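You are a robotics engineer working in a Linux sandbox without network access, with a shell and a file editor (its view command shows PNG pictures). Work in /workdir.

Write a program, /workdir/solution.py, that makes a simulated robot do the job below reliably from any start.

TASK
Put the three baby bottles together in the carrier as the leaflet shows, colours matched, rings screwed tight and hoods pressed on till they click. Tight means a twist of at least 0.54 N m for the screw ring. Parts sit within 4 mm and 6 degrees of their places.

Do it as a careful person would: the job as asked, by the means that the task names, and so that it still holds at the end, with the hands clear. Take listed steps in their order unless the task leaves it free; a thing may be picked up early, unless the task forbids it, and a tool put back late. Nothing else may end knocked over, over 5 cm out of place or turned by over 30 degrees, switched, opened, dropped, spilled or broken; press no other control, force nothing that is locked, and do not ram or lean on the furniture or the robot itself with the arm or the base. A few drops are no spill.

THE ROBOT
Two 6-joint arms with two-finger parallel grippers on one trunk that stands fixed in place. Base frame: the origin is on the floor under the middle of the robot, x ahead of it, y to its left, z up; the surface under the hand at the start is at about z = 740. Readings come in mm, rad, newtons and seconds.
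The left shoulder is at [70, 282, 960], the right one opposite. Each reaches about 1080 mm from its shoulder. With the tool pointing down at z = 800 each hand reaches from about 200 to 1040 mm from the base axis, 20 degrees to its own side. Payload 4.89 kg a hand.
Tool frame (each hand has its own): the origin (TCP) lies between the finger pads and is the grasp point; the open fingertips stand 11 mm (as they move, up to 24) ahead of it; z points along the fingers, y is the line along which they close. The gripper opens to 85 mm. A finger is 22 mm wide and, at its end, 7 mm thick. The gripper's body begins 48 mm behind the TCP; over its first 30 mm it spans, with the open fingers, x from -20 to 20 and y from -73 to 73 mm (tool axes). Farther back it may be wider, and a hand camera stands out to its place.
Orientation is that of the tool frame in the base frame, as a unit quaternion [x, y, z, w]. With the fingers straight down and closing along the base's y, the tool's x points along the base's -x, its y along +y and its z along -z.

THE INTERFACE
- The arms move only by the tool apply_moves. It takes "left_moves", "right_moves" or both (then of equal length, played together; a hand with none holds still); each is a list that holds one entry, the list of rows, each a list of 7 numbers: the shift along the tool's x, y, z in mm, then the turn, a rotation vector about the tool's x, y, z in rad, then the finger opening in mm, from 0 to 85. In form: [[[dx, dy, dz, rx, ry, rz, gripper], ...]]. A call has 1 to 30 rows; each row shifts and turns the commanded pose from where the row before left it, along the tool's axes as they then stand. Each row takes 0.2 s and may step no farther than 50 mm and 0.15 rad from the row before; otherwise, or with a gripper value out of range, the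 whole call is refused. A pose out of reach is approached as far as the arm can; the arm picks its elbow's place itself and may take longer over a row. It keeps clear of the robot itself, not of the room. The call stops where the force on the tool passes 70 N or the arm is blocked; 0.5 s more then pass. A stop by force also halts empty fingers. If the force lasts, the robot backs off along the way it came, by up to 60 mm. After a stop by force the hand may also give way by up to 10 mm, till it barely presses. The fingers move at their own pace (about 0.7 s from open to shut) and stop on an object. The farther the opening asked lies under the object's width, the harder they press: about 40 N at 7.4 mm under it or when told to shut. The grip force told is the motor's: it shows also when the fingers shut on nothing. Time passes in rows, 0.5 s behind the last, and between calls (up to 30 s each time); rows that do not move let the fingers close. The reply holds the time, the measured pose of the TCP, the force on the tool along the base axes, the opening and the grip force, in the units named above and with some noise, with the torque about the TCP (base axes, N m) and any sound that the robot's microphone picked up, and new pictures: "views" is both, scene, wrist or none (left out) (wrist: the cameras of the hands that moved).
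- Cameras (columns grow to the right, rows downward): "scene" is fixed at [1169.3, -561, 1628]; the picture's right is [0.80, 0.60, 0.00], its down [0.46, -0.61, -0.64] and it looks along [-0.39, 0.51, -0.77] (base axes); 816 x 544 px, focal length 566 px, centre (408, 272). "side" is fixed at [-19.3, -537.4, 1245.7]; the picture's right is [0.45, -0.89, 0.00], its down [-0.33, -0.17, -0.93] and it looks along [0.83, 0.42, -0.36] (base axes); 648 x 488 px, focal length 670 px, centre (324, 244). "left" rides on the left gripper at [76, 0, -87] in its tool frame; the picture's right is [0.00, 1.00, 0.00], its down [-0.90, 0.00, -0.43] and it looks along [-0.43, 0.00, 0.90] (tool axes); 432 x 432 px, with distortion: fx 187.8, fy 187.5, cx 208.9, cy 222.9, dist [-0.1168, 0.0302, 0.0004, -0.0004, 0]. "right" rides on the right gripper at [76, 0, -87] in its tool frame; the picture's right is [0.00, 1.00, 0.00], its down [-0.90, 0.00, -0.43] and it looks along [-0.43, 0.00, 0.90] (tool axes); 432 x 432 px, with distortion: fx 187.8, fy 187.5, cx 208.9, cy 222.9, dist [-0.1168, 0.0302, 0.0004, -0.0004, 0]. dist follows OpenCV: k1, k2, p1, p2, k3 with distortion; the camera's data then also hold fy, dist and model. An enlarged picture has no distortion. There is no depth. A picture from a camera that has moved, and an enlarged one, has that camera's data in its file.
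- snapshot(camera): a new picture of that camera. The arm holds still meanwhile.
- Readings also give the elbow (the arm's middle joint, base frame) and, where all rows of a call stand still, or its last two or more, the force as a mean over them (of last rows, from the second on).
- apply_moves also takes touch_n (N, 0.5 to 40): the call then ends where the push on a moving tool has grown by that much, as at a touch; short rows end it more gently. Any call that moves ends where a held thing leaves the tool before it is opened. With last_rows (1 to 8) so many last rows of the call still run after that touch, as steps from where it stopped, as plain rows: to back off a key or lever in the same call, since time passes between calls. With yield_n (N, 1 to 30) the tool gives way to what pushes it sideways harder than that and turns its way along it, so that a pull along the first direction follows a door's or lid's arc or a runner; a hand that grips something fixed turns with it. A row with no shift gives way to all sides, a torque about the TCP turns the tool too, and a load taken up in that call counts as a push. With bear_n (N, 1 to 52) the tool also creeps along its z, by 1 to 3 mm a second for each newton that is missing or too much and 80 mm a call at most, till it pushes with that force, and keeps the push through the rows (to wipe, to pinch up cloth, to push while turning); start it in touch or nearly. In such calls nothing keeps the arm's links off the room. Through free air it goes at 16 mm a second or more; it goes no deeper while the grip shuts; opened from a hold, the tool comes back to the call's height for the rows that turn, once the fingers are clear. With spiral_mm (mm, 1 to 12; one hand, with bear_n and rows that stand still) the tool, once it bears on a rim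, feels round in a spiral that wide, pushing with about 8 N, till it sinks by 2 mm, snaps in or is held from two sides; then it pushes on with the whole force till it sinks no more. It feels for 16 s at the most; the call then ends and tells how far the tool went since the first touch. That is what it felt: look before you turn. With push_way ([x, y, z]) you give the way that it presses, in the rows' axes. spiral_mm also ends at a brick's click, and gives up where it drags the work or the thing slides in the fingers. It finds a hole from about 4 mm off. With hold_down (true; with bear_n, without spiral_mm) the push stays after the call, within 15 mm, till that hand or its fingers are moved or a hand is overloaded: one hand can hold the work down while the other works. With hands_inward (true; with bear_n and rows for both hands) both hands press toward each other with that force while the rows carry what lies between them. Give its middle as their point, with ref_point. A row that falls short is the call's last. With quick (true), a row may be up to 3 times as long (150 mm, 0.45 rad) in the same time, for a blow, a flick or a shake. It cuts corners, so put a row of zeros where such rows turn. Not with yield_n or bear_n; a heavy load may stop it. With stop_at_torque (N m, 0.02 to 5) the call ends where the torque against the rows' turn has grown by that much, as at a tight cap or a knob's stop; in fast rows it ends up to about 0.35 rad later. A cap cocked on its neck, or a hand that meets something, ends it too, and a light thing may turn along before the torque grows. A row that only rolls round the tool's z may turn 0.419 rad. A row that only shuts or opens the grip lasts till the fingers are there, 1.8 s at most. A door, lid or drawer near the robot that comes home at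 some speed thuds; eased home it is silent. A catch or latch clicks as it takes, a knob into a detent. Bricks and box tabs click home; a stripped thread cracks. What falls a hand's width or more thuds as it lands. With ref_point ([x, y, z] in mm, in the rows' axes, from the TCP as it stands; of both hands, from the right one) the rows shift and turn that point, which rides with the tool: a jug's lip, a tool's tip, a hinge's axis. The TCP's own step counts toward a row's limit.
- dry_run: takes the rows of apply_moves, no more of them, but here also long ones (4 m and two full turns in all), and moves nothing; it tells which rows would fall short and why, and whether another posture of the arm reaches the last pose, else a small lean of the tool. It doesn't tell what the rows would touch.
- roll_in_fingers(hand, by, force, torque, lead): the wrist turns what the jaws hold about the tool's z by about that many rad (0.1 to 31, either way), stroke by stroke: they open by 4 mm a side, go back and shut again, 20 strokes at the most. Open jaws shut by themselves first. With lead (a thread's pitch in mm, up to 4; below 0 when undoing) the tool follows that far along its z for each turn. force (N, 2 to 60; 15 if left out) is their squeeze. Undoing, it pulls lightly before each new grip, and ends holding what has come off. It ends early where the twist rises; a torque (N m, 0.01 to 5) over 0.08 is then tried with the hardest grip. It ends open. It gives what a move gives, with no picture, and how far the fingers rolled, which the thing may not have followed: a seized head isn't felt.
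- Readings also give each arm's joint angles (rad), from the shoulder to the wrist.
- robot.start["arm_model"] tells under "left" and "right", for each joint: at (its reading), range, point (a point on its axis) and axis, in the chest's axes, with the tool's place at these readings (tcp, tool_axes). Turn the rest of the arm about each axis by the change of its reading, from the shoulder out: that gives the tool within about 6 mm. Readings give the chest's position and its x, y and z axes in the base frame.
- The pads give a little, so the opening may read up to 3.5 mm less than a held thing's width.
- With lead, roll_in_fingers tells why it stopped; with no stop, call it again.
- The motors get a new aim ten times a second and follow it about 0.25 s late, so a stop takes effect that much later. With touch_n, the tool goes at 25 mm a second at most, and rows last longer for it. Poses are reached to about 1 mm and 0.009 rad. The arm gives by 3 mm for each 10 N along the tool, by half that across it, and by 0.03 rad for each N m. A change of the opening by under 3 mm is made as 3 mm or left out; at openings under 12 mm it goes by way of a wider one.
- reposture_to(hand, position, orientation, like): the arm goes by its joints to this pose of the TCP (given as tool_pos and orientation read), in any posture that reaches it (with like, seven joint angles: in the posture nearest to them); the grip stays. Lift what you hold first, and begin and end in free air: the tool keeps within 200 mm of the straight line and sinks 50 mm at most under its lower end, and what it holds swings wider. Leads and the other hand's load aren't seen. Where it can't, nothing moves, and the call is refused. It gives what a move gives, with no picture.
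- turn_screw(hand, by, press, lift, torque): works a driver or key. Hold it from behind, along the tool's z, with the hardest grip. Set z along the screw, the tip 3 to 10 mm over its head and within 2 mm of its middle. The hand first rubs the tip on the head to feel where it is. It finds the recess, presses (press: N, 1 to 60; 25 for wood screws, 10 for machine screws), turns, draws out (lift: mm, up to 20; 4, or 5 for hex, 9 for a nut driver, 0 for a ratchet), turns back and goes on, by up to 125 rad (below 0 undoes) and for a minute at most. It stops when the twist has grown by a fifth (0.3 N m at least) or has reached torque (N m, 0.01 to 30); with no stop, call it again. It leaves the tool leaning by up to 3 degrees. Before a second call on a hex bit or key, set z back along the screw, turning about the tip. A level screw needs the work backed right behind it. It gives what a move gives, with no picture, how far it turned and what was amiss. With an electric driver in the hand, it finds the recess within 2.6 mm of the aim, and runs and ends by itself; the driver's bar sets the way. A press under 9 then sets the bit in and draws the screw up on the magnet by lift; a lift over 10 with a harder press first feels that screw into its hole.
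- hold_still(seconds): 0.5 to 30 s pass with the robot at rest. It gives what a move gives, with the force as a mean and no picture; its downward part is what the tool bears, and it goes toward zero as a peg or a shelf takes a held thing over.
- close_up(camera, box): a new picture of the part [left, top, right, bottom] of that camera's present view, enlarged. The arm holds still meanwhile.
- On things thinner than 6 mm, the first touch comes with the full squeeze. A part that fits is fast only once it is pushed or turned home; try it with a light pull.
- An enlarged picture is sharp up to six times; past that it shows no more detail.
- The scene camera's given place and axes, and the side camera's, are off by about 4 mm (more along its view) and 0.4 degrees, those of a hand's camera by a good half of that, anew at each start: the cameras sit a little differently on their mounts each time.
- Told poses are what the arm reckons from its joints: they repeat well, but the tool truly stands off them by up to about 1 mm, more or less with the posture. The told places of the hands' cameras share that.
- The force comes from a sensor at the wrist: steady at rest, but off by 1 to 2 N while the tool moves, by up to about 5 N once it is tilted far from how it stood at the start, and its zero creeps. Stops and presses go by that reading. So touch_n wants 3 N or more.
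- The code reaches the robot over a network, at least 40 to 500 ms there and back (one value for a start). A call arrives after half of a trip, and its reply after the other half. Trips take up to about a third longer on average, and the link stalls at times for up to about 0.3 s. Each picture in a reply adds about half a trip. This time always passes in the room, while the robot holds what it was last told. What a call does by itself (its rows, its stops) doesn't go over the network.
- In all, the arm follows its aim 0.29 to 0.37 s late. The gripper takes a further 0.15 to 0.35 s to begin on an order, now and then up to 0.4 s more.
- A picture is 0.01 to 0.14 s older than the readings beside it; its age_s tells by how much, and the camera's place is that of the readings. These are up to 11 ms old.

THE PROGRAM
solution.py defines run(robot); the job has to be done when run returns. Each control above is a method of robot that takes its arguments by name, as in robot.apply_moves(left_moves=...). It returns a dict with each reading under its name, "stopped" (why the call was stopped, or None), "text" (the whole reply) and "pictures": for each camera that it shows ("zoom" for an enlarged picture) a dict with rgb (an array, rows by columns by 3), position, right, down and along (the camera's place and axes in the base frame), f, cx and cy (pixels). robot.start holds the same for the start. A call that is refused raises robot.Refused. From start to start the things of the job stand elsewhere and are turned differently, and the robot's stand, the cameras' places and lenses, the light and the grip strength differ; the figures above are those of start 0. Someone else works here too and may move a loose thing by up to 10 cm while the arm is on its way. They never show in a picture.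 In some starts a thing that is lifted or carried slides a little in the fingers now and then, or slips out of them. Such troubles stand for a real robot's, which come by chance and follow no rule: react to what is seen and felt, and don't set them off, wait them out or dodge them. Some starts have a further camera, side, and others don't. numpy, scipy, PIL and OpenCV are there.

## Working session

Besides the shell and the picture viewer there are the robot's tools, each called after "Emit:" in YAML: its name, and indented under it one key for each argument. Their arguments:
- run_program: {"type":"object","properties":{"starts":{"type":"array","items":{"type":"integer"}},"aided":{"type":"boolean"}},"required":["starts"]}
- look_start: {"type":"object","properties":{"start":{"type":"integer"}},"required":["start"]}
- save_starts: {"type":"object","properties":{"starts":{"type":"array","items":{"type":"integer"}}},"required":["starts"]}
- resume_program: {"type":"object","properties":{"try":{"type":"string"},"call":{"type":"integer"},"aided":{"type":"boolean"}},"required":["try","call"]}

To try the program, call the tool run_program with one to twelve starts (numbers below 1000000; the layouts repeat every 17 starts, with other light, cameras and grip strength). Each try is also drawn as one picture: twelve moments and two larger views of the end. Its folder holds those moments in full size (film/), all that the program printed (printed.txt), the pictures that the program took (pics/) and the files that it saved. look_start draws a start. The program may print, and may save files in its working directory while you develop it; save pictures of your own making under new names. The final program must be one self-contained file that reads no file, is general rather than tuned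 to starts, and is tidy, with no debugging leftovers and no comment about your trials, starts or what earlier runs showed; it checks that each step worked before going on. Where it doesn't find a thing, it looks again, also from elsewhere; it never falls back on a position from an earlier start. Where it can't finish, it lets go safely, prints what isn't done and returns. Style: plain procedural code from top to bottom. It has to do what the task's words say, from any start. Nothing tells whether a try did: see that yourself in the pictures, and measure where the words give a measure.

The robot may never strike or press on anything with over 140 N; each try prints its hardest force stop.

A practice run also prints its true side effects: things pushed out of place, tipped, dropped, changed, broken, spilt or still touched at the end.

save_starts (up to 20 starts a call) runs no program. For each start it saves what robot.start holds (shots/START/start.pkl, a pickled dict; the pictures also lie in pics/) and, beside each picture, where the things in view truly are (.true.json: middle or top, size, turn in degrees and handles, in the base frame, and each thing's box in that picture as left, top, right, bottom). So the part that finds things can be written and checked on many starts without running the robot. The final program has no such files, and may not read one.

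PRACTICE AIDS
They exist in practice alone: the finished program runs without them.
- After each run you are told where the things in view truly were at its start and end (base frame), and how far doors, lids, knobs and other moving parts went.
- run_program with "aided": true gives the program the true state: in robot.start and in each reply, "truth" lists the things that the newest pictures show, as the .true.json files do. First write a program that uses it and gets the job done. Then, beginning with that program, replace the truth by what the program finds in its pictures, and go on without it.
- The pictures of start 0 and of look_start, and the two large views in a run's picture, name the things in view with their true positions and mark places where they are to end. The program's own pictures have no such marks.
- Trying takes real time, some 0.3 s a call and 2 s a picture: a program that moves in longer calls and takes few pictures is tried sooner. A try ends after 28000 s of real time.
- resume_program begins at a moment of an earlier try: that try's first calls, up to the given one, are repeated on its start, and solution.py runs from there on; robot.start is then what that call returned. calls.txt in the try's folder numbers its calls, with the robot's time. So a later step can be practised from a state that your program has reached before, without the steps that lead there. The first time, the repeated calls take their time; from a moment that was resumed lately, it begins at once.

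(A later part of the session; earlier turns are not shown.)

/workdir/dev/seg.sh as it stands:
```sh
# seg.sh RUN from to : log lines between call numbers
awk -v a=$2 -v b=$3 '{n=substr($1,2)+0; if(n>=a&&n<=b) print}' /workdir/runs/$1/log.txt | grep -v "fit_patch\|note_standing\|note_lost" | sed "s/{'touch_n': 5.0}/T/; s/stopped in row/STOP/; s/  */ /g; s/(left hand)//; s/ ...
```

```bash
cd /workdir && wc -l src/*.py && ls runs | tail -5 && sh dev/seg.sh 030_start210 15 64 170 | head -90
```

```text
  113 src/a_head.py
  341 src/b_see.py
   99 src/c_move.py
  492 src/d_plan.py
  575 src/e_job.py
 1620 total
029_start212
029_start213
029_start214
029_start215
030_start210
[15 206] !!! NOW [([902.0, 177.0, 751.0], 80), ([951.0, 217.0, 795.0], 0), ([958.0, 152.0, 795.0], 0)]
[15 206] > fit_part juggle 1
[16 210] l 5 [900.3 220.3 965. ] F [-0.3 -0.9 -0.4] Tz 0.07 gap 85.2 0.1 
[18 210] > set_aside green-vent
[18 210] > pick_up left green-vent [808. 258.9 744.1 0. 1.4 4.7]
[18 210] > close_on left green-vent 156 -90
[19 223] l 25 [893.8 173.3 828.7] F [ 0.2 -0.4 0.3] Tz 0.05 gap 26.4 0.1 
[21 223] fit close_on green-vent sup 0.94 [899.3 135.2 741.4] d [ 0.8 0.2 -1.3 -0. -1.1 0.6] err [-0. 1.3 -1.2] tilt 80
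[22 228] l 14 T [893.2 173.5 773.6] F [ 0. -0.8 0.1] Tz 0.07 gap 26.4 0.0 
[23 228] fit close_on green-vent sup 0.91 [898.7 135.3 742.4] d [-0.5 0. 1. -0.1 0.2 -0.4] err [-0.3 1.4 -0.3] tilt 80
[24 230] l 2 [892.2 173.1 775.4] F [ 0.5 -0.3 0.9] Tz 0.05 gap 2.0 0.0 STOP 1 : the held thing left the tool
[25 232] l 2 [892.3 173.1 775.5] F [ 0.9 -0.1 -0.1] Tz 0.04 gap 2.0 0.0 
[26 234] l 5 [892.4 173.1 830. ] F [ 0.3 -0.8 -1.1] Tz 0.07 gap 26.0 0.0 
[26 234] !!! TROUBLE the fingers did not get hold of the green vent
[27 239] l 18 [860.8 80.4 965. ] F [-0.4 0. -0.5] Tz 0.01 gap 85.2 0.0 
[29 239] > set_aside green-vent
[29 239] > pick_up left green-vent [808. 258.9 744.1 0. 1.4 4.7]
[29 239] > close_on left green-vent -24 90
[30 253] l 27 [895.1 172.2 830.7] F [ 0.3 -0.1 -0.2] Tz 0.03 gap 25.6 0.1 
[32 253] fit close_on green-vent sup 0.97 [902.4 134.6 743.6] d [ 0.4 -0. -0.9 0.1 0.4 -0.1] err [-1.1 0.9 0.2] tilt 80
[33 258] l 14 T [896.6 173. 774.8] F [ 0.5 -1. 0.5] Tz 0.1 gap 25.6 0.1 
[34 258] fit close_on green-vent sup 0.96 [902.5 134.8 743.2] d [ 0.1 0.2 -0.4 -0. -0.2 0.2] err [-1.1 1.1 -0.1] tilt 80
[35 261] l 2 [896.4 172.9 775.3] F [ 0.2 -0.4 1.2] Tz 0.07 gap 2.0 0.3 
[36 263] l 5 [896.2 172.7 829.4] F [ 0.6 0. -0.4] Tz 0.04 gap 26.0 0.0 
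[36 263] !!! TROUBLE the fingers did not get hold of the green vent
[37 270] l 27 [861.2 80.5 965.2] F [ 0. 0. -0.4] Tz -0.01 gap 85.2 0.1 
[40 270] > set_aside green-vent
[40 270] > pick_up left green-vent [796. 169.1 744.1 0. 1.4 1.6]
[40 270] > close_on left green-vent 156 -60
[41 283] l 15 [891.2 180.5 829.5] F [0.3 0. 0.9] Tz -0.02 gap 26.0 0.0 
[43 283] fit close_on green-vent sup 0.98 [909.6 134.9 742.2] d [ 0.3 0.5 -1.7 -0.1 -0.9 0.2] err [-1.2 0.9 -0.5] tilt 80
[44 288] l 15 T [891.7 180.8 774. ] F [ 0. -0.5 0.8] Tz 0.04 gap 26.0 0.1 
[45 288] fit close_on green-vent sup 0.96 [909.7 135.1 742.4] d [ 0.2 0.3 0.2 0. -0.1 0.2] err [-1.2 1.2 -0.2] tilt 80
[46 291] l 2 [891.6 180.8 774. ] F [ 0.4 -0.3 1.1] Tz 0.02 gap 8.1 30.1 
[47 291] fit pick_up green-vent sup 0.72 [909.2 135.1 741.2] d [-0.3 0.2 -1. 0.5 -1. -0.8] err [-1.6 1.2 -1.7] tilt 80
[47 291] > put_down left [796. 169.1 744.1 0. 1.4 1.6]
[48 296] l 19 [798. 217.7 806.5] F [-0.6 0.2 1.3] Tz 0.03 gap 8.1 30.1 
[49 296] fit check_load green-vent sup 0.82 [796.5 168.7 773.8] d [0.5 0. 0.] err [-1.5 0.9 -0.3] tilt 80
[49 296] fit check_load green-vent sup 0.82 [796.5 168.7 773.7] d [ 0.4 0. -0.1] err [-1.5 0.9 -0.4] tilt 80
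[49 296] fit check_load green-vent sup 0.82 [796.4 168.6 773.4] d [ 0.3 -0.1 -0.5 0.2 0.1 0. ] err [-1.5 0.9 -0.6] tilt 80
[50 301] l 16 T [797.6 219. 775.9] F [-0.2 -0.2 1.5] Tz 0.03 gap 8.1 30.2 STOP 16 : touch
[51 304] l 5 [798. 218.8 830.4] F [-0.3 -0.1 0.1] Tz 0.02 gap 26.4 0.1 
[52 304] fit put_down green-vent sup 0.91 [798.8 169.6 742.2] d [ 2.8 0.5 -2. -0.1 -0.9 2. ] err [-0.8 1.8 -0.5] tilt 80
[52 304] > pick_up left green-vent [834.5 -28.1 771.]
[52 304] > close_on left green-vent 0 55
[53 309] l 17 [796.7 238.4 945.6] F [ 0.2 -0.6 -0.1] Tz 0.01 gap 46.4 0.1 
[54 315] l 24 [796. 258. 826.6] F [-0.7 -0.3 1.5] Tz 0.07 gap 46.4 0.0 
[56 315] fit close_on green-vent sup 0.89 [798.6 169.6 743.2] d [-0.2 -0. 1. 0.1 0.4 0.3] err [-1.2 1.8 0.2] tilt 80
[57 320] l 13 T [794.8 258.7 772. ] F [-0.9 0.1 1.1] Tz 0.06 gap 46.4 0.0 
[58 320] fit close_on green-vent sup 0.94 [798.8 169.6 743.1] d [ 0.2 0.1 -0.1 -0.1 0.8 -0.1] err [-0.9 2. -0.5] tilt 80
[59 322] l 2 [794.8 258.8 772.1] F [-0.9 0.1 1. ] Tz 0.07 gap 34.5 30.3 
[60 322] fit pick_up green-vent sup 0.90 [798.8 169.5 743.1] d [ 0.2 -0. -0.1 -0.2 0.3 0.4] err [-0.4 1.8 -0.1] tilt 80
[61 325] l 8 [794.8 259.3 922.1] F [-0.5 -0.8 0.2] Tz 0.02 gap 34.5 30.3 
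[62 332] l 30 [887.6 252.5 936.4] F [-0.8 -1.4 -0.4] Tz 0.19 gap 34.5 30.2 
[63 334] l 2 [887.6 252.4 936.4] F [-0.8 -1.1 -0.2] Tz 0.15 gap 34.5 30.3 
[64 336] l 6 [863.3 230.7 936.4] F [-0.9 -1.1 -0.4] Tz 0.14 gap 48.4 0.0 heard: thud
[64 336] !!! DROP green-vent [900.6 251.7 843.4]
```

```bash
cd /workdir && cat src/a_head.py src/b_see.py
```

```text
"""Put three baby bottles together in their carrier.

The left hand sets in the bottles, vents and teats; the right hand screws on the rings, while the
left one holds the bottle, and presses on the hoods.  Everything is found with the hand cameras.
Lengths are in mm, forces in N, and headings and tilts in degrees.
"""
from functools import partial
from itertools import product

import cv2
import numpy as np
from scipy.optimize import least_squares
from scipy.spatial.transform import Rotation

TABLE_Z = 740.0
TABLE_FRONT = 618.0
TABLE_RGB = np.array([0.73, 1.0, 0.84])
UP = np.array([0.0, 0.0, 1.0])
COLOURS = ("pink", "yellow", "blue")
HANDLER = {"bottle": "left", "vent": "left", "teat": "left", "ring": "right", "hood": "right"}
OTHER = {"left": "right", "right": "left"}

# Lowest hue, highest hue and least saturation of each colour, after white balance.
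HUES = {
    "pink": (310, 378, 0.10),
    "latex": (18, 62, 0.24),
    "yellow": (40, 75, 0.30),
    "green": (85, 132, 0.26),
    "table": (134, 178, 0.16),
    "blue": (186, 240, 0.14),
}

# The coloured surface of each part as (height above its foot, radius).  Of the clear bottle only
# the band shows, of a vent in a holder only the head; the carrier's "radius" scales its rectangle.
PROFILES = {
    "bottle": [(56, 26.4), (69.5, 26.3)],
    "vent": [(63.6, 0), (63.6, 10), (67.3, 13.3), (74.3, 13.3), (74.3, 17.3), (77.5, 17.4), (77.5, 10.5),
             (86, 10.3), (87.2, 9.3), (87.2, 0)],
    "teat": [(0, 0), (0, 17.5), (2, 17.5), (2, 14.2), (14.5, 12.8), (19.5, 10.3), (25, 5), (31.8, 5.2),
             (33, 6), (37.3, 4.1), (37.3, 0)],
    "ring": [(0, 0), (0, 24.7), (13.3, 24.7), (13.3, 22), (19, 22), (20.4, 21), (20.4, 0)],
    "hood": [(0, 0), (0, 24.5), (18, 24.3), (34.7, 22.5), (45, 16.1), (45, 0)],
    "carrier": [(0, 0), (0, 1), (34, 1), (34, 0)],
}
PROFILES["whole vent"] = [(0, 0), (0, 4), (63.6, 4)] + PROFILES["vent"][1:]
CARRIER_HALF = np.array([135.0, 42.0])
OBLONGS = {"carrier": CARRIER_HALF, "rack": np.array([98.0, 25.0])}
WELL_PITCH = 90.0

# The room that each thing takes up, as stacked discs (radius, top above its foot) round its axis or its oblong.
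BULK = {
    "bottle": [(26.5, 78), (17.5, 100)],
    "vent": [(17.5, 78), (10.5, 88)],
    "teat": [(17.5, 3), (14, 20), (6, 39)],
    "ring": [(25, 21)],
    "hood": [(24.5, 46)],
    "carrier": [(0, 34)],
    "rack": [(11, 4), (2, 77)],
}

# Height of each part's foot over the table: as it lies ready, and in the finished bottle.
READY = {"bottle": 0, "vent": 11, "teat": 0, "ring": 0, "hood": 0}
SEATED = {"bottle": 6, "vent": 31, "teat": 109, "ring": 94.5, "hood": 109}

# How far from upright each part comes to rest when it has fallen, and how far from its foot its weight lies.
LEANS = {"bottle": [90, 55], "vent": [80, 55, 30], "teat": [110, 45], "ring": [90, 115, 180, 50], "hood": [93, 180]}
BALANCE = {"bottle": 42, "vent": 70, "teat": 10, "ring": 10, "hood": 20}

# How each part is held.  The part's axis crosses the tool's axis at "depth", the fingertips reach
# "beyond" that and stay "above" its foot; the fingers go from "open" to "shut" and stop at "width".
GRIPS = {
    "bottle": dict(depth=15, beyond=8.6, above=82.6, open=48, shut=25, width=(31, 39), tilts=range(10, 41, 5)),
    "vent": dict(depth=15, beyond=8.6, above=70, open=46, shut=27, width=(31, 38), tilts=range(20, 56, 5)),
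    "teat": dict(depth=16, beyond=8, above=4.2, open=44, shut=14.5, width=(16, 30), tilts=range(0, 41, 5)),
    "ring": dict(depth=13.4, beyond=8, above=4, open=62, shut=40, width=(45, 52), tilts=range(0, 26, 5)),
    "hood": dict(depth=16, beyond=7, above=17, open=64, shut=36, width=(39, 50), tilts=range(0, 36, 5)),
    "body": dict(depth=8, beyond=13, above=38, open=68, shut=40, width=(47, 55), tilts=[58]),
    "tube": dict(depth=20, beyond=4, above=31, open=26, shut=3, width=(4.5, 12), tilts=[60, 90, 115, 135]),
    "tube's end": dict(depth=20, beyond=4, above=12, open=26, shut=3, width=(4.5, 12), tilts=[70, 90, 115]),
    "sweep": dict(depth=20, beyond=4, above=-8, open=0, tilts=[0, 25, 50]),
}

SOFT_WIDTH = {"teat": 27.7, "hood": 47.3}  # unsqueezed, where the fingers take them
SLACK = {"bottle": 3, "vent": 9, "teat": 12, "ring": 9, "hood": 7}  # how far over its seat a part may come to bear
GUIDES = {"vent": ["bottle"], "teat": ["vent"], "ring": ["bottle", "teat"], "hood": ["bottle"]}  # what it must pass
NUDGES = [(0, 0), (1.8, 0), (-1.8, 0), (0, 1.8), (0, -1.8), (3.4, 0), (-3.4, 0)]  # ahead and aside, to clear a rim

THREAD_PITCH = 4.0
TIGHT = 0.72  # N m, with some margin over the twist that counts as tight
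WELL_REACH = {"left": 985.0, "right": 872.0}  # how far from its base each arm can work at a well
WRIST_MAX_Y = 420.0  # the wall on the left
NO_WAY = 1000.0  # the cost of a grip that has no room or is out of reach
CARRY_Z = TABLE_Z + 205
LOOK_Z = TABLE_Z + 225

# Places (x, y, heading, tilt) to look from.  The first three also serve to calibrate the camera.
VANTAGES = {
    "left": [(770, 220, 0, 0), (770, 220, -65, 0), (770, 220, 65, 0), (900, 220, 0, 25), (700, 20, -15, 15),
             (700, 300, 15, 15), (860, 80, -35, 20), (880, 360, 25, 25), (895, 40, -80, 20)],
    "right": [(790, -340, 0, 0), (790, -340, -65, 0), (790, -340, 65, 0), (700, -110, 10, 15), (890, -330, 0, 15),
              (700, -480, -10, 15), (860, -130, 35, 15), (860, -520, -20, 15), (900, -100, 80, 15)],
}
PARKED = {"left": np.array([660.0, 320.0, 1000.0]), "right": np.array([670.0, -400.0, 1000.0])}

# A grid of cells over the table top.
CELL = 4.0
GRID = np.dstack(np.mgrid[560:1200:CELL, -680:560:CELL])

state = {}


class Trouble(Exception):
    """A step did not go as it should."""


# ---------------------------------------------------------------- geometry

def unit(angle):
    """The level unit vector at this heading."""
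    return np.array([np.cos(np.radians(angle)), np.sin(np.radians(angle)), 0.0])


def turn_matrix(rotation_vector):
    return Rotation.from_rotvec(rotation_vector).as_matrix()


def turn_onto(a, b):
    """The rotation vector of the shortest turn from one unit vector to another."""
    axis = np.cross(a, b)
    size = np.linalg.norm(axis)
    return axis * np.arctan2(size, a @ b) / max(size, 1e-9)


def hand_boxes(gap):
    """Corners of boxes that cover the gripper at this opening, in the tool frame."""
    tip, pad = np.interp(gap, [20, 35, 49, 70, 85], [24, 23.6, 21.4, 16.2, 11]), gap / 2
    finger = [((-11, 11), (pad, pad + 8), (tip - 14, tip)),
              ((-11, 11), (pad, pad + 13), (tip - 44, tip - 14)),
              ((-18, 18), (pad - 4, pad + 28), (tip - 66, tip - 44)),
              ((-20, 20), (0, 70), (-85, -48))]
    boxes = finger + [(x, (-y[1], -y[0]), z) for x, y, z in finger]
    boxes += [((-38, 38), (-38, 38), (-240, -85)), ((-53, -30), (-16, 16), (-121, -83)),
              ((65, 98), (-13, 13), (-114, -82))]
    return np.array([[(x, y, z) for x in xs for y in ys for z in zs] for xs, ys, zs in boxes], float)


def surface_mesh(kind):
    """A grid of points on the part's coloured surface: rows up the profile, columns round it."""
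    profile = np.array(PROFILES[kind], float)
    rows = [profile[0]]
    for a, b in zip(profile, profile[1:]):
        rows += list(np.linspace(a, b, int(abs(b[0] - a[0]) / 3.5) + 2)[1:])
    if kind == "carrier":
        corners = CARRIER_HALF * [[1, 1], [-1, 1], [-1, -1], [1, -1], [1, 1]]
        section = np.vstack([np.linspace(a, b, n, endpoint=False)
                             for a, b, n in zip(corners, corners[1:], (30, 14, 30, 14))])
    else:
        section = np.array([unit(a)[:2] for a in np.arange(0, 360, 7.5)])
    section = np.vstack([section, section[:1]])
    return np.array([np.c_[section * r, np.full(len(section), z)] for z, r in rows])


MESHES = {kind: surface_mesh(kind) for kind in PROFILES}


def axes_of(pose):
    """A pose is the foot's place, a lean as a level rotation vector, and then a turn about the upright."""
    return turn_matrix(UP * pose[5]) @ turn_matrix([pose[3], pose[4], 0.0])


def placed(points, pose):
    """Points of a part in the base frame."""
    return points @ axes_of(pose).T + pose[:3]


def upright(x, y, z, heading=0.0):
    return np.array([x, y, z, 0.0, 0.0, np.radians(heading)])


def lean_of(pose):
    return np.degrees(np.arccos(np.clip(axes_of(pose)[2, 2], -1, 1)))


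def has_fallen(pose):
    return lean_of(pose) > 25


def shape_of(kind, pose):
    return "whole vent" if kind == "vent" and (has_fallen(pose) or pose[2] > TABLE_Z + 60) else kind


def middle_of(kind, pose):
    """The middle of a part's coloured surface."""
    profile = PROFILES[shape_of(kind, pose)]
    return placed(UP * (profile[0][0] + profile[-1][0]) / 2, pose)


def resting(kind, spot, lean=0.0, heading=0.0):
    """The pose of a part that rests with its middle over a spot and leans toward a heading."""
    angle = np.radians(lean)
    lowest = min(z * np.cos(angle) - r * np.sin(angle) for z, r in PROFILES[kind] + [(0, 4)])
    pose = np.array([0.0, 0.0, spot[2] - lowest, 0.0, angle, np.radians(heading)])
    pose[:2] = spot[:2] - middle_of(kind, pose)[:2]
    return pose


def doubt_for(kind, pose, shift):
    """How far each number of a pose may be off: a part that stands on the table can only have shifted."""
    if lean_of(pose) < 0.1 and pose[2] == TABLE_Z + READY[kind]:
        return shift, shift, 0, 0, 0, 0
    return shift, shift, 3, 0.07, 0.07, shift / 60


# ---------------------------------------------------------------- pictures

def project(view, points):
    """Pixels of points in the base frame."""
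    seen = (points - view["position"]) @ view["axes"]
    x, y = np.moveaxis(seen[..., :2] / np.maximum(seen[..., 2:], 5.0), -1, 0)
    k1, k2, p1, p2, k3 = view["dist"]
    r2 = np.minimum(x * x + y * y, 4.0)
    gain = 1 + r2 * (k1 + r2 * (k2 + r2 * k3))
    x, y = (x * gain + 2 * p1 * x * y + p2 * (r2 + 2 * x * x),
            y * gain + 2 * p2 * x * y + p1 * (r2 + 2 * y * y))
    return np.stack([x, y], -1) * view["focal"] + view["centre"]


def point_at_height(view, pixel, z):
    """Where the ray through a pixel meets the level z."""
    plain = (np.array(pixel, float) - view["centre"]) / view["focal"]
    plain = cv2.undistortPoints(plain.reshape(1, 1, 2), np.eye(3), view["dist"]).ravel()
    ray = view["axes"] @ np.append(plain, 1.0)
    return view["position"] + ray * (z - view["position"][2]) / min(ray[2], -1e-3)


def sample(image, pixels, outside=0.0):
    """Values of an image at pixels of any array shape."""
    flat = np.clip(pixels, -1e4, 1e4).reshape(-1, pixels.shape[-2], 2).astype(np.float32)
    values = cv2.remap(image.astype(np.float32), flat, None, cv2.INTER_LINEAR, borderValue=outside)
    return values.reshape(pixels.shape[:-1] + image.shape[2:])


def fill_hull(mask, pixels):
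    hull = cv2.convexHull(np.clip(pixels, -2e3, 2e3).reshape(-1, 2).astype(np.float32))
    cv2.fillConvexPoly(mask, np.round(hull * 8).astype(np.int32), 1, shift=3)


def remounted(view, mount):
    """The view with its camera shifted and turned on the hand by the six numbers of mount."""
    tool = view["tool"][1]
    return dict(view, position=view["told"][0] + tool @ mount[:3],
                axes=turn_matrix(tool @ mount[3:]) @ view["told"][1])


def make_view(hand, picture, tool, gap):
    """A picture with its corrected camera, balanced colours and the part that the hand hides."""
    rgb = cv2.GaussianBlur(picture["rgb"].astype(np.float32) / 255, (0, 0), 0.6)
    if hand not in state["gains"]:
        hsv = cv2.cvtColor(rgb, cv2.COLOR_RGB2HSV)
        table = rgb[(abs(hsv[..., 0] - 150) < 25) & (hsv[..., 1] > 0.17) & (hsv[..., 2] > 0.12)]
        state["gains"][hand] = TABLE_RGB / np.median(table / table[:, 1:2], axis=0)
    rgb = (rgb * state["gains"][hand]).astype(np.float32)
    view = {"rgb": rgb, "hsv": cv2.cvtColor(rgb, cv2.COLOR_RGB2HSV),
            "told": (np.array(picture["position"], float),
                     np.array([picture["right"], picture["down"], picture["along"]], float).T),
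            "focal": np.array([picture["f"], picture.get("fy", picture["f"])], float),
            "centre": np.array([picture["cx"], picture["cy"]], float),
            "dist": np.array(picture.get("dist", np.zeros(5)), float),
            "tool": tool, "masks": {}}
    view = remounted(view, state["mount"][hand])
    view["hidden"] = np.zeros(rgb.shape[:2], np.uint8)
    for box in hand_boxes(gap)[:9]:
        box = box + 1.5 * np.sign(box - box.mean(axis=0))
        fill_hull(view["hidden"], project(view, box @ tool[1].T + tool[0]))
    return view


def colour_mask(view, colour):
    """How much each pixel has the colour, from 0 to 1."""
    if colour not in view["masks"]:
        hue, saturation, value = np.moveaxis(view["hsv"], -1, 0)
        if colour == "white":
            mask = (saturation < 0.13) & (value > 0.25)
        else:
            low, high, least = HUES[colour]
            mask = ((hue - low) % 360 < high - low) & (saturation > least) & (value > 0.07)
        view["masks"][colour] = cv2.GaussianBlur(mask.astype(np.float32), (0, 0), 0.8)
    return view["masks"][colour]


def outline(view, kind, pose):
    """The part's points on its outline in the picture, their outward normals, and its mask."""
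    mesh = MESHES[shape_of(kind, pose)]
    grid = project(view, placed(mesh, pose))
    quads = np.stack([grid[:-1, :-1], grid[:-1, 1:], grid[1:, 1:], grid[1:, :-1]], axis=2)
    a, b = quads[:, :, 2] - quads[:, :, 0], quads[:, :, 3] - quads[:, :, 1]
    facing = a[..., 0] * b[..., 1] < a[..., 1] * b[..., 0]
    mask = np.zeros(view["hidden"].shape, np.uint8)
    for quad in np.round(np.clip(quads[facing], -2e3, 2e3) * 8).astype(np.int32):
        cv2.fillConvexPoly(mask, quad, 1, shift=3)
    stacked = np.pad(facing, ((1, 1), (0, 0)))
    corners = [mesh[:-1, :-1], mesh[:-1, 1:], mesh[1:, 1:], mesh[1:, :-1]]
    neighbours = [stacked[:-2], np.roll(facing, -1, 1), stacked[2:], np.roll(facing, 1, 1)]
    points, sides = [], []
    for k, neighbour in enumerate(neighbours):
        rim = facing & ~neighbour
        points.append((corners[k] + corners[(k + 1) % 4])[rim] / 2)
        sides.append((quads[:, :, (k + 1) % 4] - quads[:, :, k])[rim])
    points, sides = np.vstack(points), np.vstack(sides)
    length = np.linalg.norm(sides, axis=1)
    normals = sides[:, ::-1] * [-1, 1] / np.maximum(length, 1e-6)[:, None]
    if len(points) == 0:
        return points, normals, mask
    beyond = project(view, placed(points, pose)) + 2.0 * normals
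    outer = (length > 0.2) & (sample(mask, beyond) < 0.5)
    return points[outer], normals[outer], mask


def screened(view, points):
    """Which points lie behind the carrier or the rack, as the camera sees them."""
    behind, eye = np.zeros(len(points), bool), view["position"]
    for kind, place, radius, top in obstacles():
        if kind in OBLONGS:
            crossing = eye + (points - eye) * (eye[2] - top) / np.maximum(eye[2] - points[:, 2:], 1.0)
            behind |= (points[:, 2] < top - 3) & (side_distance(crossing, kind, place) <= radius)
    return behind


def find_edges(view, thing, pose, span):
    """For each outline point in sight, the nearest edge of the thing's colour within span mm."""
    points, normals, mask = outline(view, thing["kind"], pose)
    if len(points) < 8:
        return None
    world = placed(points, pose)
    pixels = project(view, world)
    scale = ((world - view["position"]) @ view["axes"][:, 2]) / view["focal"][0]
    steps = np.linspace(-1, 1, 41) * np.clip(span / np.median(scale), 2.0, 80.0)
    lines = pixels[:, None] + steps[:, None] * normals[:, None]
    colour = sample(colour_mask(view, thing["colour"]), lines) - 0.5
    behind = screened(view, world) & (thing["kind"] != "carrier")
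    hidden = (sample(view["hidden"], lines, outside=1.0) > 0.1) | behind[:, None]
    falls = (colour[:, :-1] > 0) & (colour[:, 1:] <= 0) & ~hidden[:, :-1] & ~hidden[:, 1:]
    where = steps[:-1] + np.diff(steps) * colour[:, :-1] / np.maximum(-np.diff(colour), 1e-6)
    where = np.where(falls, where, np.inf)
    offset = np.take_along_axis(where, abs(where).argmin(axis=1)[:, None], 1)[:, 0]
    found = np.isfinite(offset)
    if np.count_nonzero(found) < 8:
        return None
    normals, pixels = normals[found], pixels[found] + offset[found, None] * normals[found]
    fine = np.linspace(-1, 1, 13) * np.clip(0.9 / np.median(scale), 1.5, 4.0)
    slope = np.diff(sample(view["rgb"], pixels[:, None] + fine[:, None] * normals[:, None]), axis=1)
    weight = np.sum(slope ** 2, axis=2) ** 1.5 + 1e-12
    pixels = pixels + normals * (weight @ (fine[1:] + fine[:-1]) / 2 / weight.sum(axis=1))[:, None]
    return {"points": points[found], "normals": normals, "scale": scale[found], "pixels": pixels,
            "in_sight": np.count_nonzero(~hidden[:, 20]), "all": len(points), "mask": mask,
            "open": 1 - behind.mean()}


def edge_misfit(view, edges, pose):
    """How far the outline lies from the edges that were found, in mm."""
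    apart = project(view, placed(edges["points"], pose)) - edges["pixels"]
    return np.sum(apart * edges["normals"], axis=1) * edges["scale"]


def softened(misfit, width):
    """Residuals for least squares in which a few far ones count little."""
    return np.sign(misfit) * np.sqrt(np.log1p((misfit / width) ** 2))


def fit_pose(view, thing, guess, doubt, spans=(12, 6, 3, 1.5)):
    """Fit the thing's outline to the picture; doubt tells how far each number of the pose may be off,
    or lists the likely changes of the pose.

    Returns the pose and the share of the outline in sight that lies on an edge.
    """
    doubt = np.array(doubt, float)
    basis = doubt.T if doubt.ndim == 2 else np.diag(doubt)[:, doubt > 0]
    change = np.zeros(basis.shape[1])
    for span in spans:
        edges = find_edges(view, thing, guess + basis @ change, span)
        if edges is None:
            return guess, 0.0
        change = least_squares(
            lambda c: np.append(softened(edge_misfit(view, edges, guess + basis @ c), span / 3), c),
            change, method="lm", xtol=1e-3, ftol=1e-3).x
    pose = guess + basis @ change
    close = abs(edge_misfit(view, edges, pose)) < np.maximum(0.9, 1.1 * edges["scale"])
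    support = np.count_nonzero(close) / max(edges["in_sight"], 0.4 * edges["all"])
    inside = (edges["mask"] > 0) & (view["hidden"] == 0)
    filled = colour_mask(view, thing["colour"])[inside].mean() if inside.any() else 0.0
    return pose, support * min(1.0, filled / (0.6 * edges["open"]))


def patches(view, colour, height, least):
    """The middle pixels of the nearby patches of a colour, of at least this many mm2 if they are at this height."""
    mask = (colour_mask(view, colour) > 0.5) & (view["hidden"] == 0)
    _, _, stats, centres = cv2.connectedComponentsWithStats(mask.astype(np.uint8))
    found = []
    for area, centre in zip(stats[1:, cv2.CC_STAT_AREA], centres[1:]):
        sight = point_at_height(view, centre, height) - view["position"]
        size = area * (sight @ view["axes"][:, 2] / view["focal"][0]) ** 2
        if least < size < 9000 and np.linalg.norm(sight) < 400:
            found.append(centre)
    return found


def fit_patch(view, thing, pixel, floor, lean=0.0, heading=0.0):
    """Fit the thing, resting on a floor with this lean, to the patch at a pixel.  Returns pose and support."""
    kind = thing["kind"]
    pose = resting(kind, UP * floor, lean, heading)
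    middle, axis = middle_of(kind, pose), axes_of(pose)[:, 2]
    spot = point_at_height(view, pixel, middle[2])
    if kind == "bottle":
        inward = np.cross(np.cross(axis, spot - view["position"]), axis)
        inward *= 19 / np.linalg.norm(inward)
        spot = point_at_height(view, pixel, middle[2] - inward[2]) + inward
    pose[:2] += (spot - middle)[:2]
    return fit_pose(view, thing, pose, doubt_for(kind, pose, 25), (18, 12, 6, 3, 1.5) if lean else (12, 6, 3, 1.5))


def body_missing(view, kind, pose):
    """The share of bare table where a bottle's clear body would be; it tells the foot's end from the neck's."""
    if kind != "bottle":
        return 0.0
    body = np.array([21 * unit(angle) + UP * z for angle in range(0, 360, 20) for z in range(4, 50, 5)])
    return sample(colour_mask(view, "table"), project(view, placed(body, pose))).mean()


def ground_map(view, mask, z, outside=0.0):
    """A mask of the picture laid onto the table's grid at height z."""
    points = np.dstack([GRID, np.full(GRID.shape[:2], z)])
    values = sample(np.where(view["hidden"] > 0, outside, mask), project(view, points), outside)
    return np.where((points - view["position"]) @ view["axes"][:, 2] > 50, values, outside)


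def in_frame_of(points, pose):
    return (points[..., :2] - pose[:2]) @ axes_of(pose)[:2, :2]


def detect_carrier(view):
    """The carrier in a picture, as (support, pose): a white oblong with table round it."""
    white = ground_map(view, colour_mask(view, "white"), TABLE_Z + 30, 0.5).astype(np.float32)
    table = ground_map(view, colour_mask(view, "table"), TABLE_Z + 30, 0.3).astype(np.float32)
    patch = np.dstack(np.mgrid[-45:46, -45:46]) * CELL
    best = []
    for heading in range(-175, 0, 5):
        excess = np.max(abs(in_frame_of(patch, upright(0, 0, 0, heading))) - CARRIER_HALF, axis=-1)
        inside, around = excess < 0, (excess > 8) & (excess < 24)
        score = sum(cv2.filter2D(image, -1, zone / zone.sum(), borderType=cv2.BORDER_CONSTANT)
                    for image, zone in ((white, inside), (table, around)))
        best.append((score.max(), upright(*GRID.reshape(-1, 2)[score.argmax()], TABLE_Z, heading)))
    guess = max(best, key=lambda item: item[0])[1]
    return fit_pose(view, {"kind": "carrier", "colour": "white"}, guess, (30, 30, 0, 0, 0, 0.3),
                    (20, 12, 6, 3, 2))[::-1]
```

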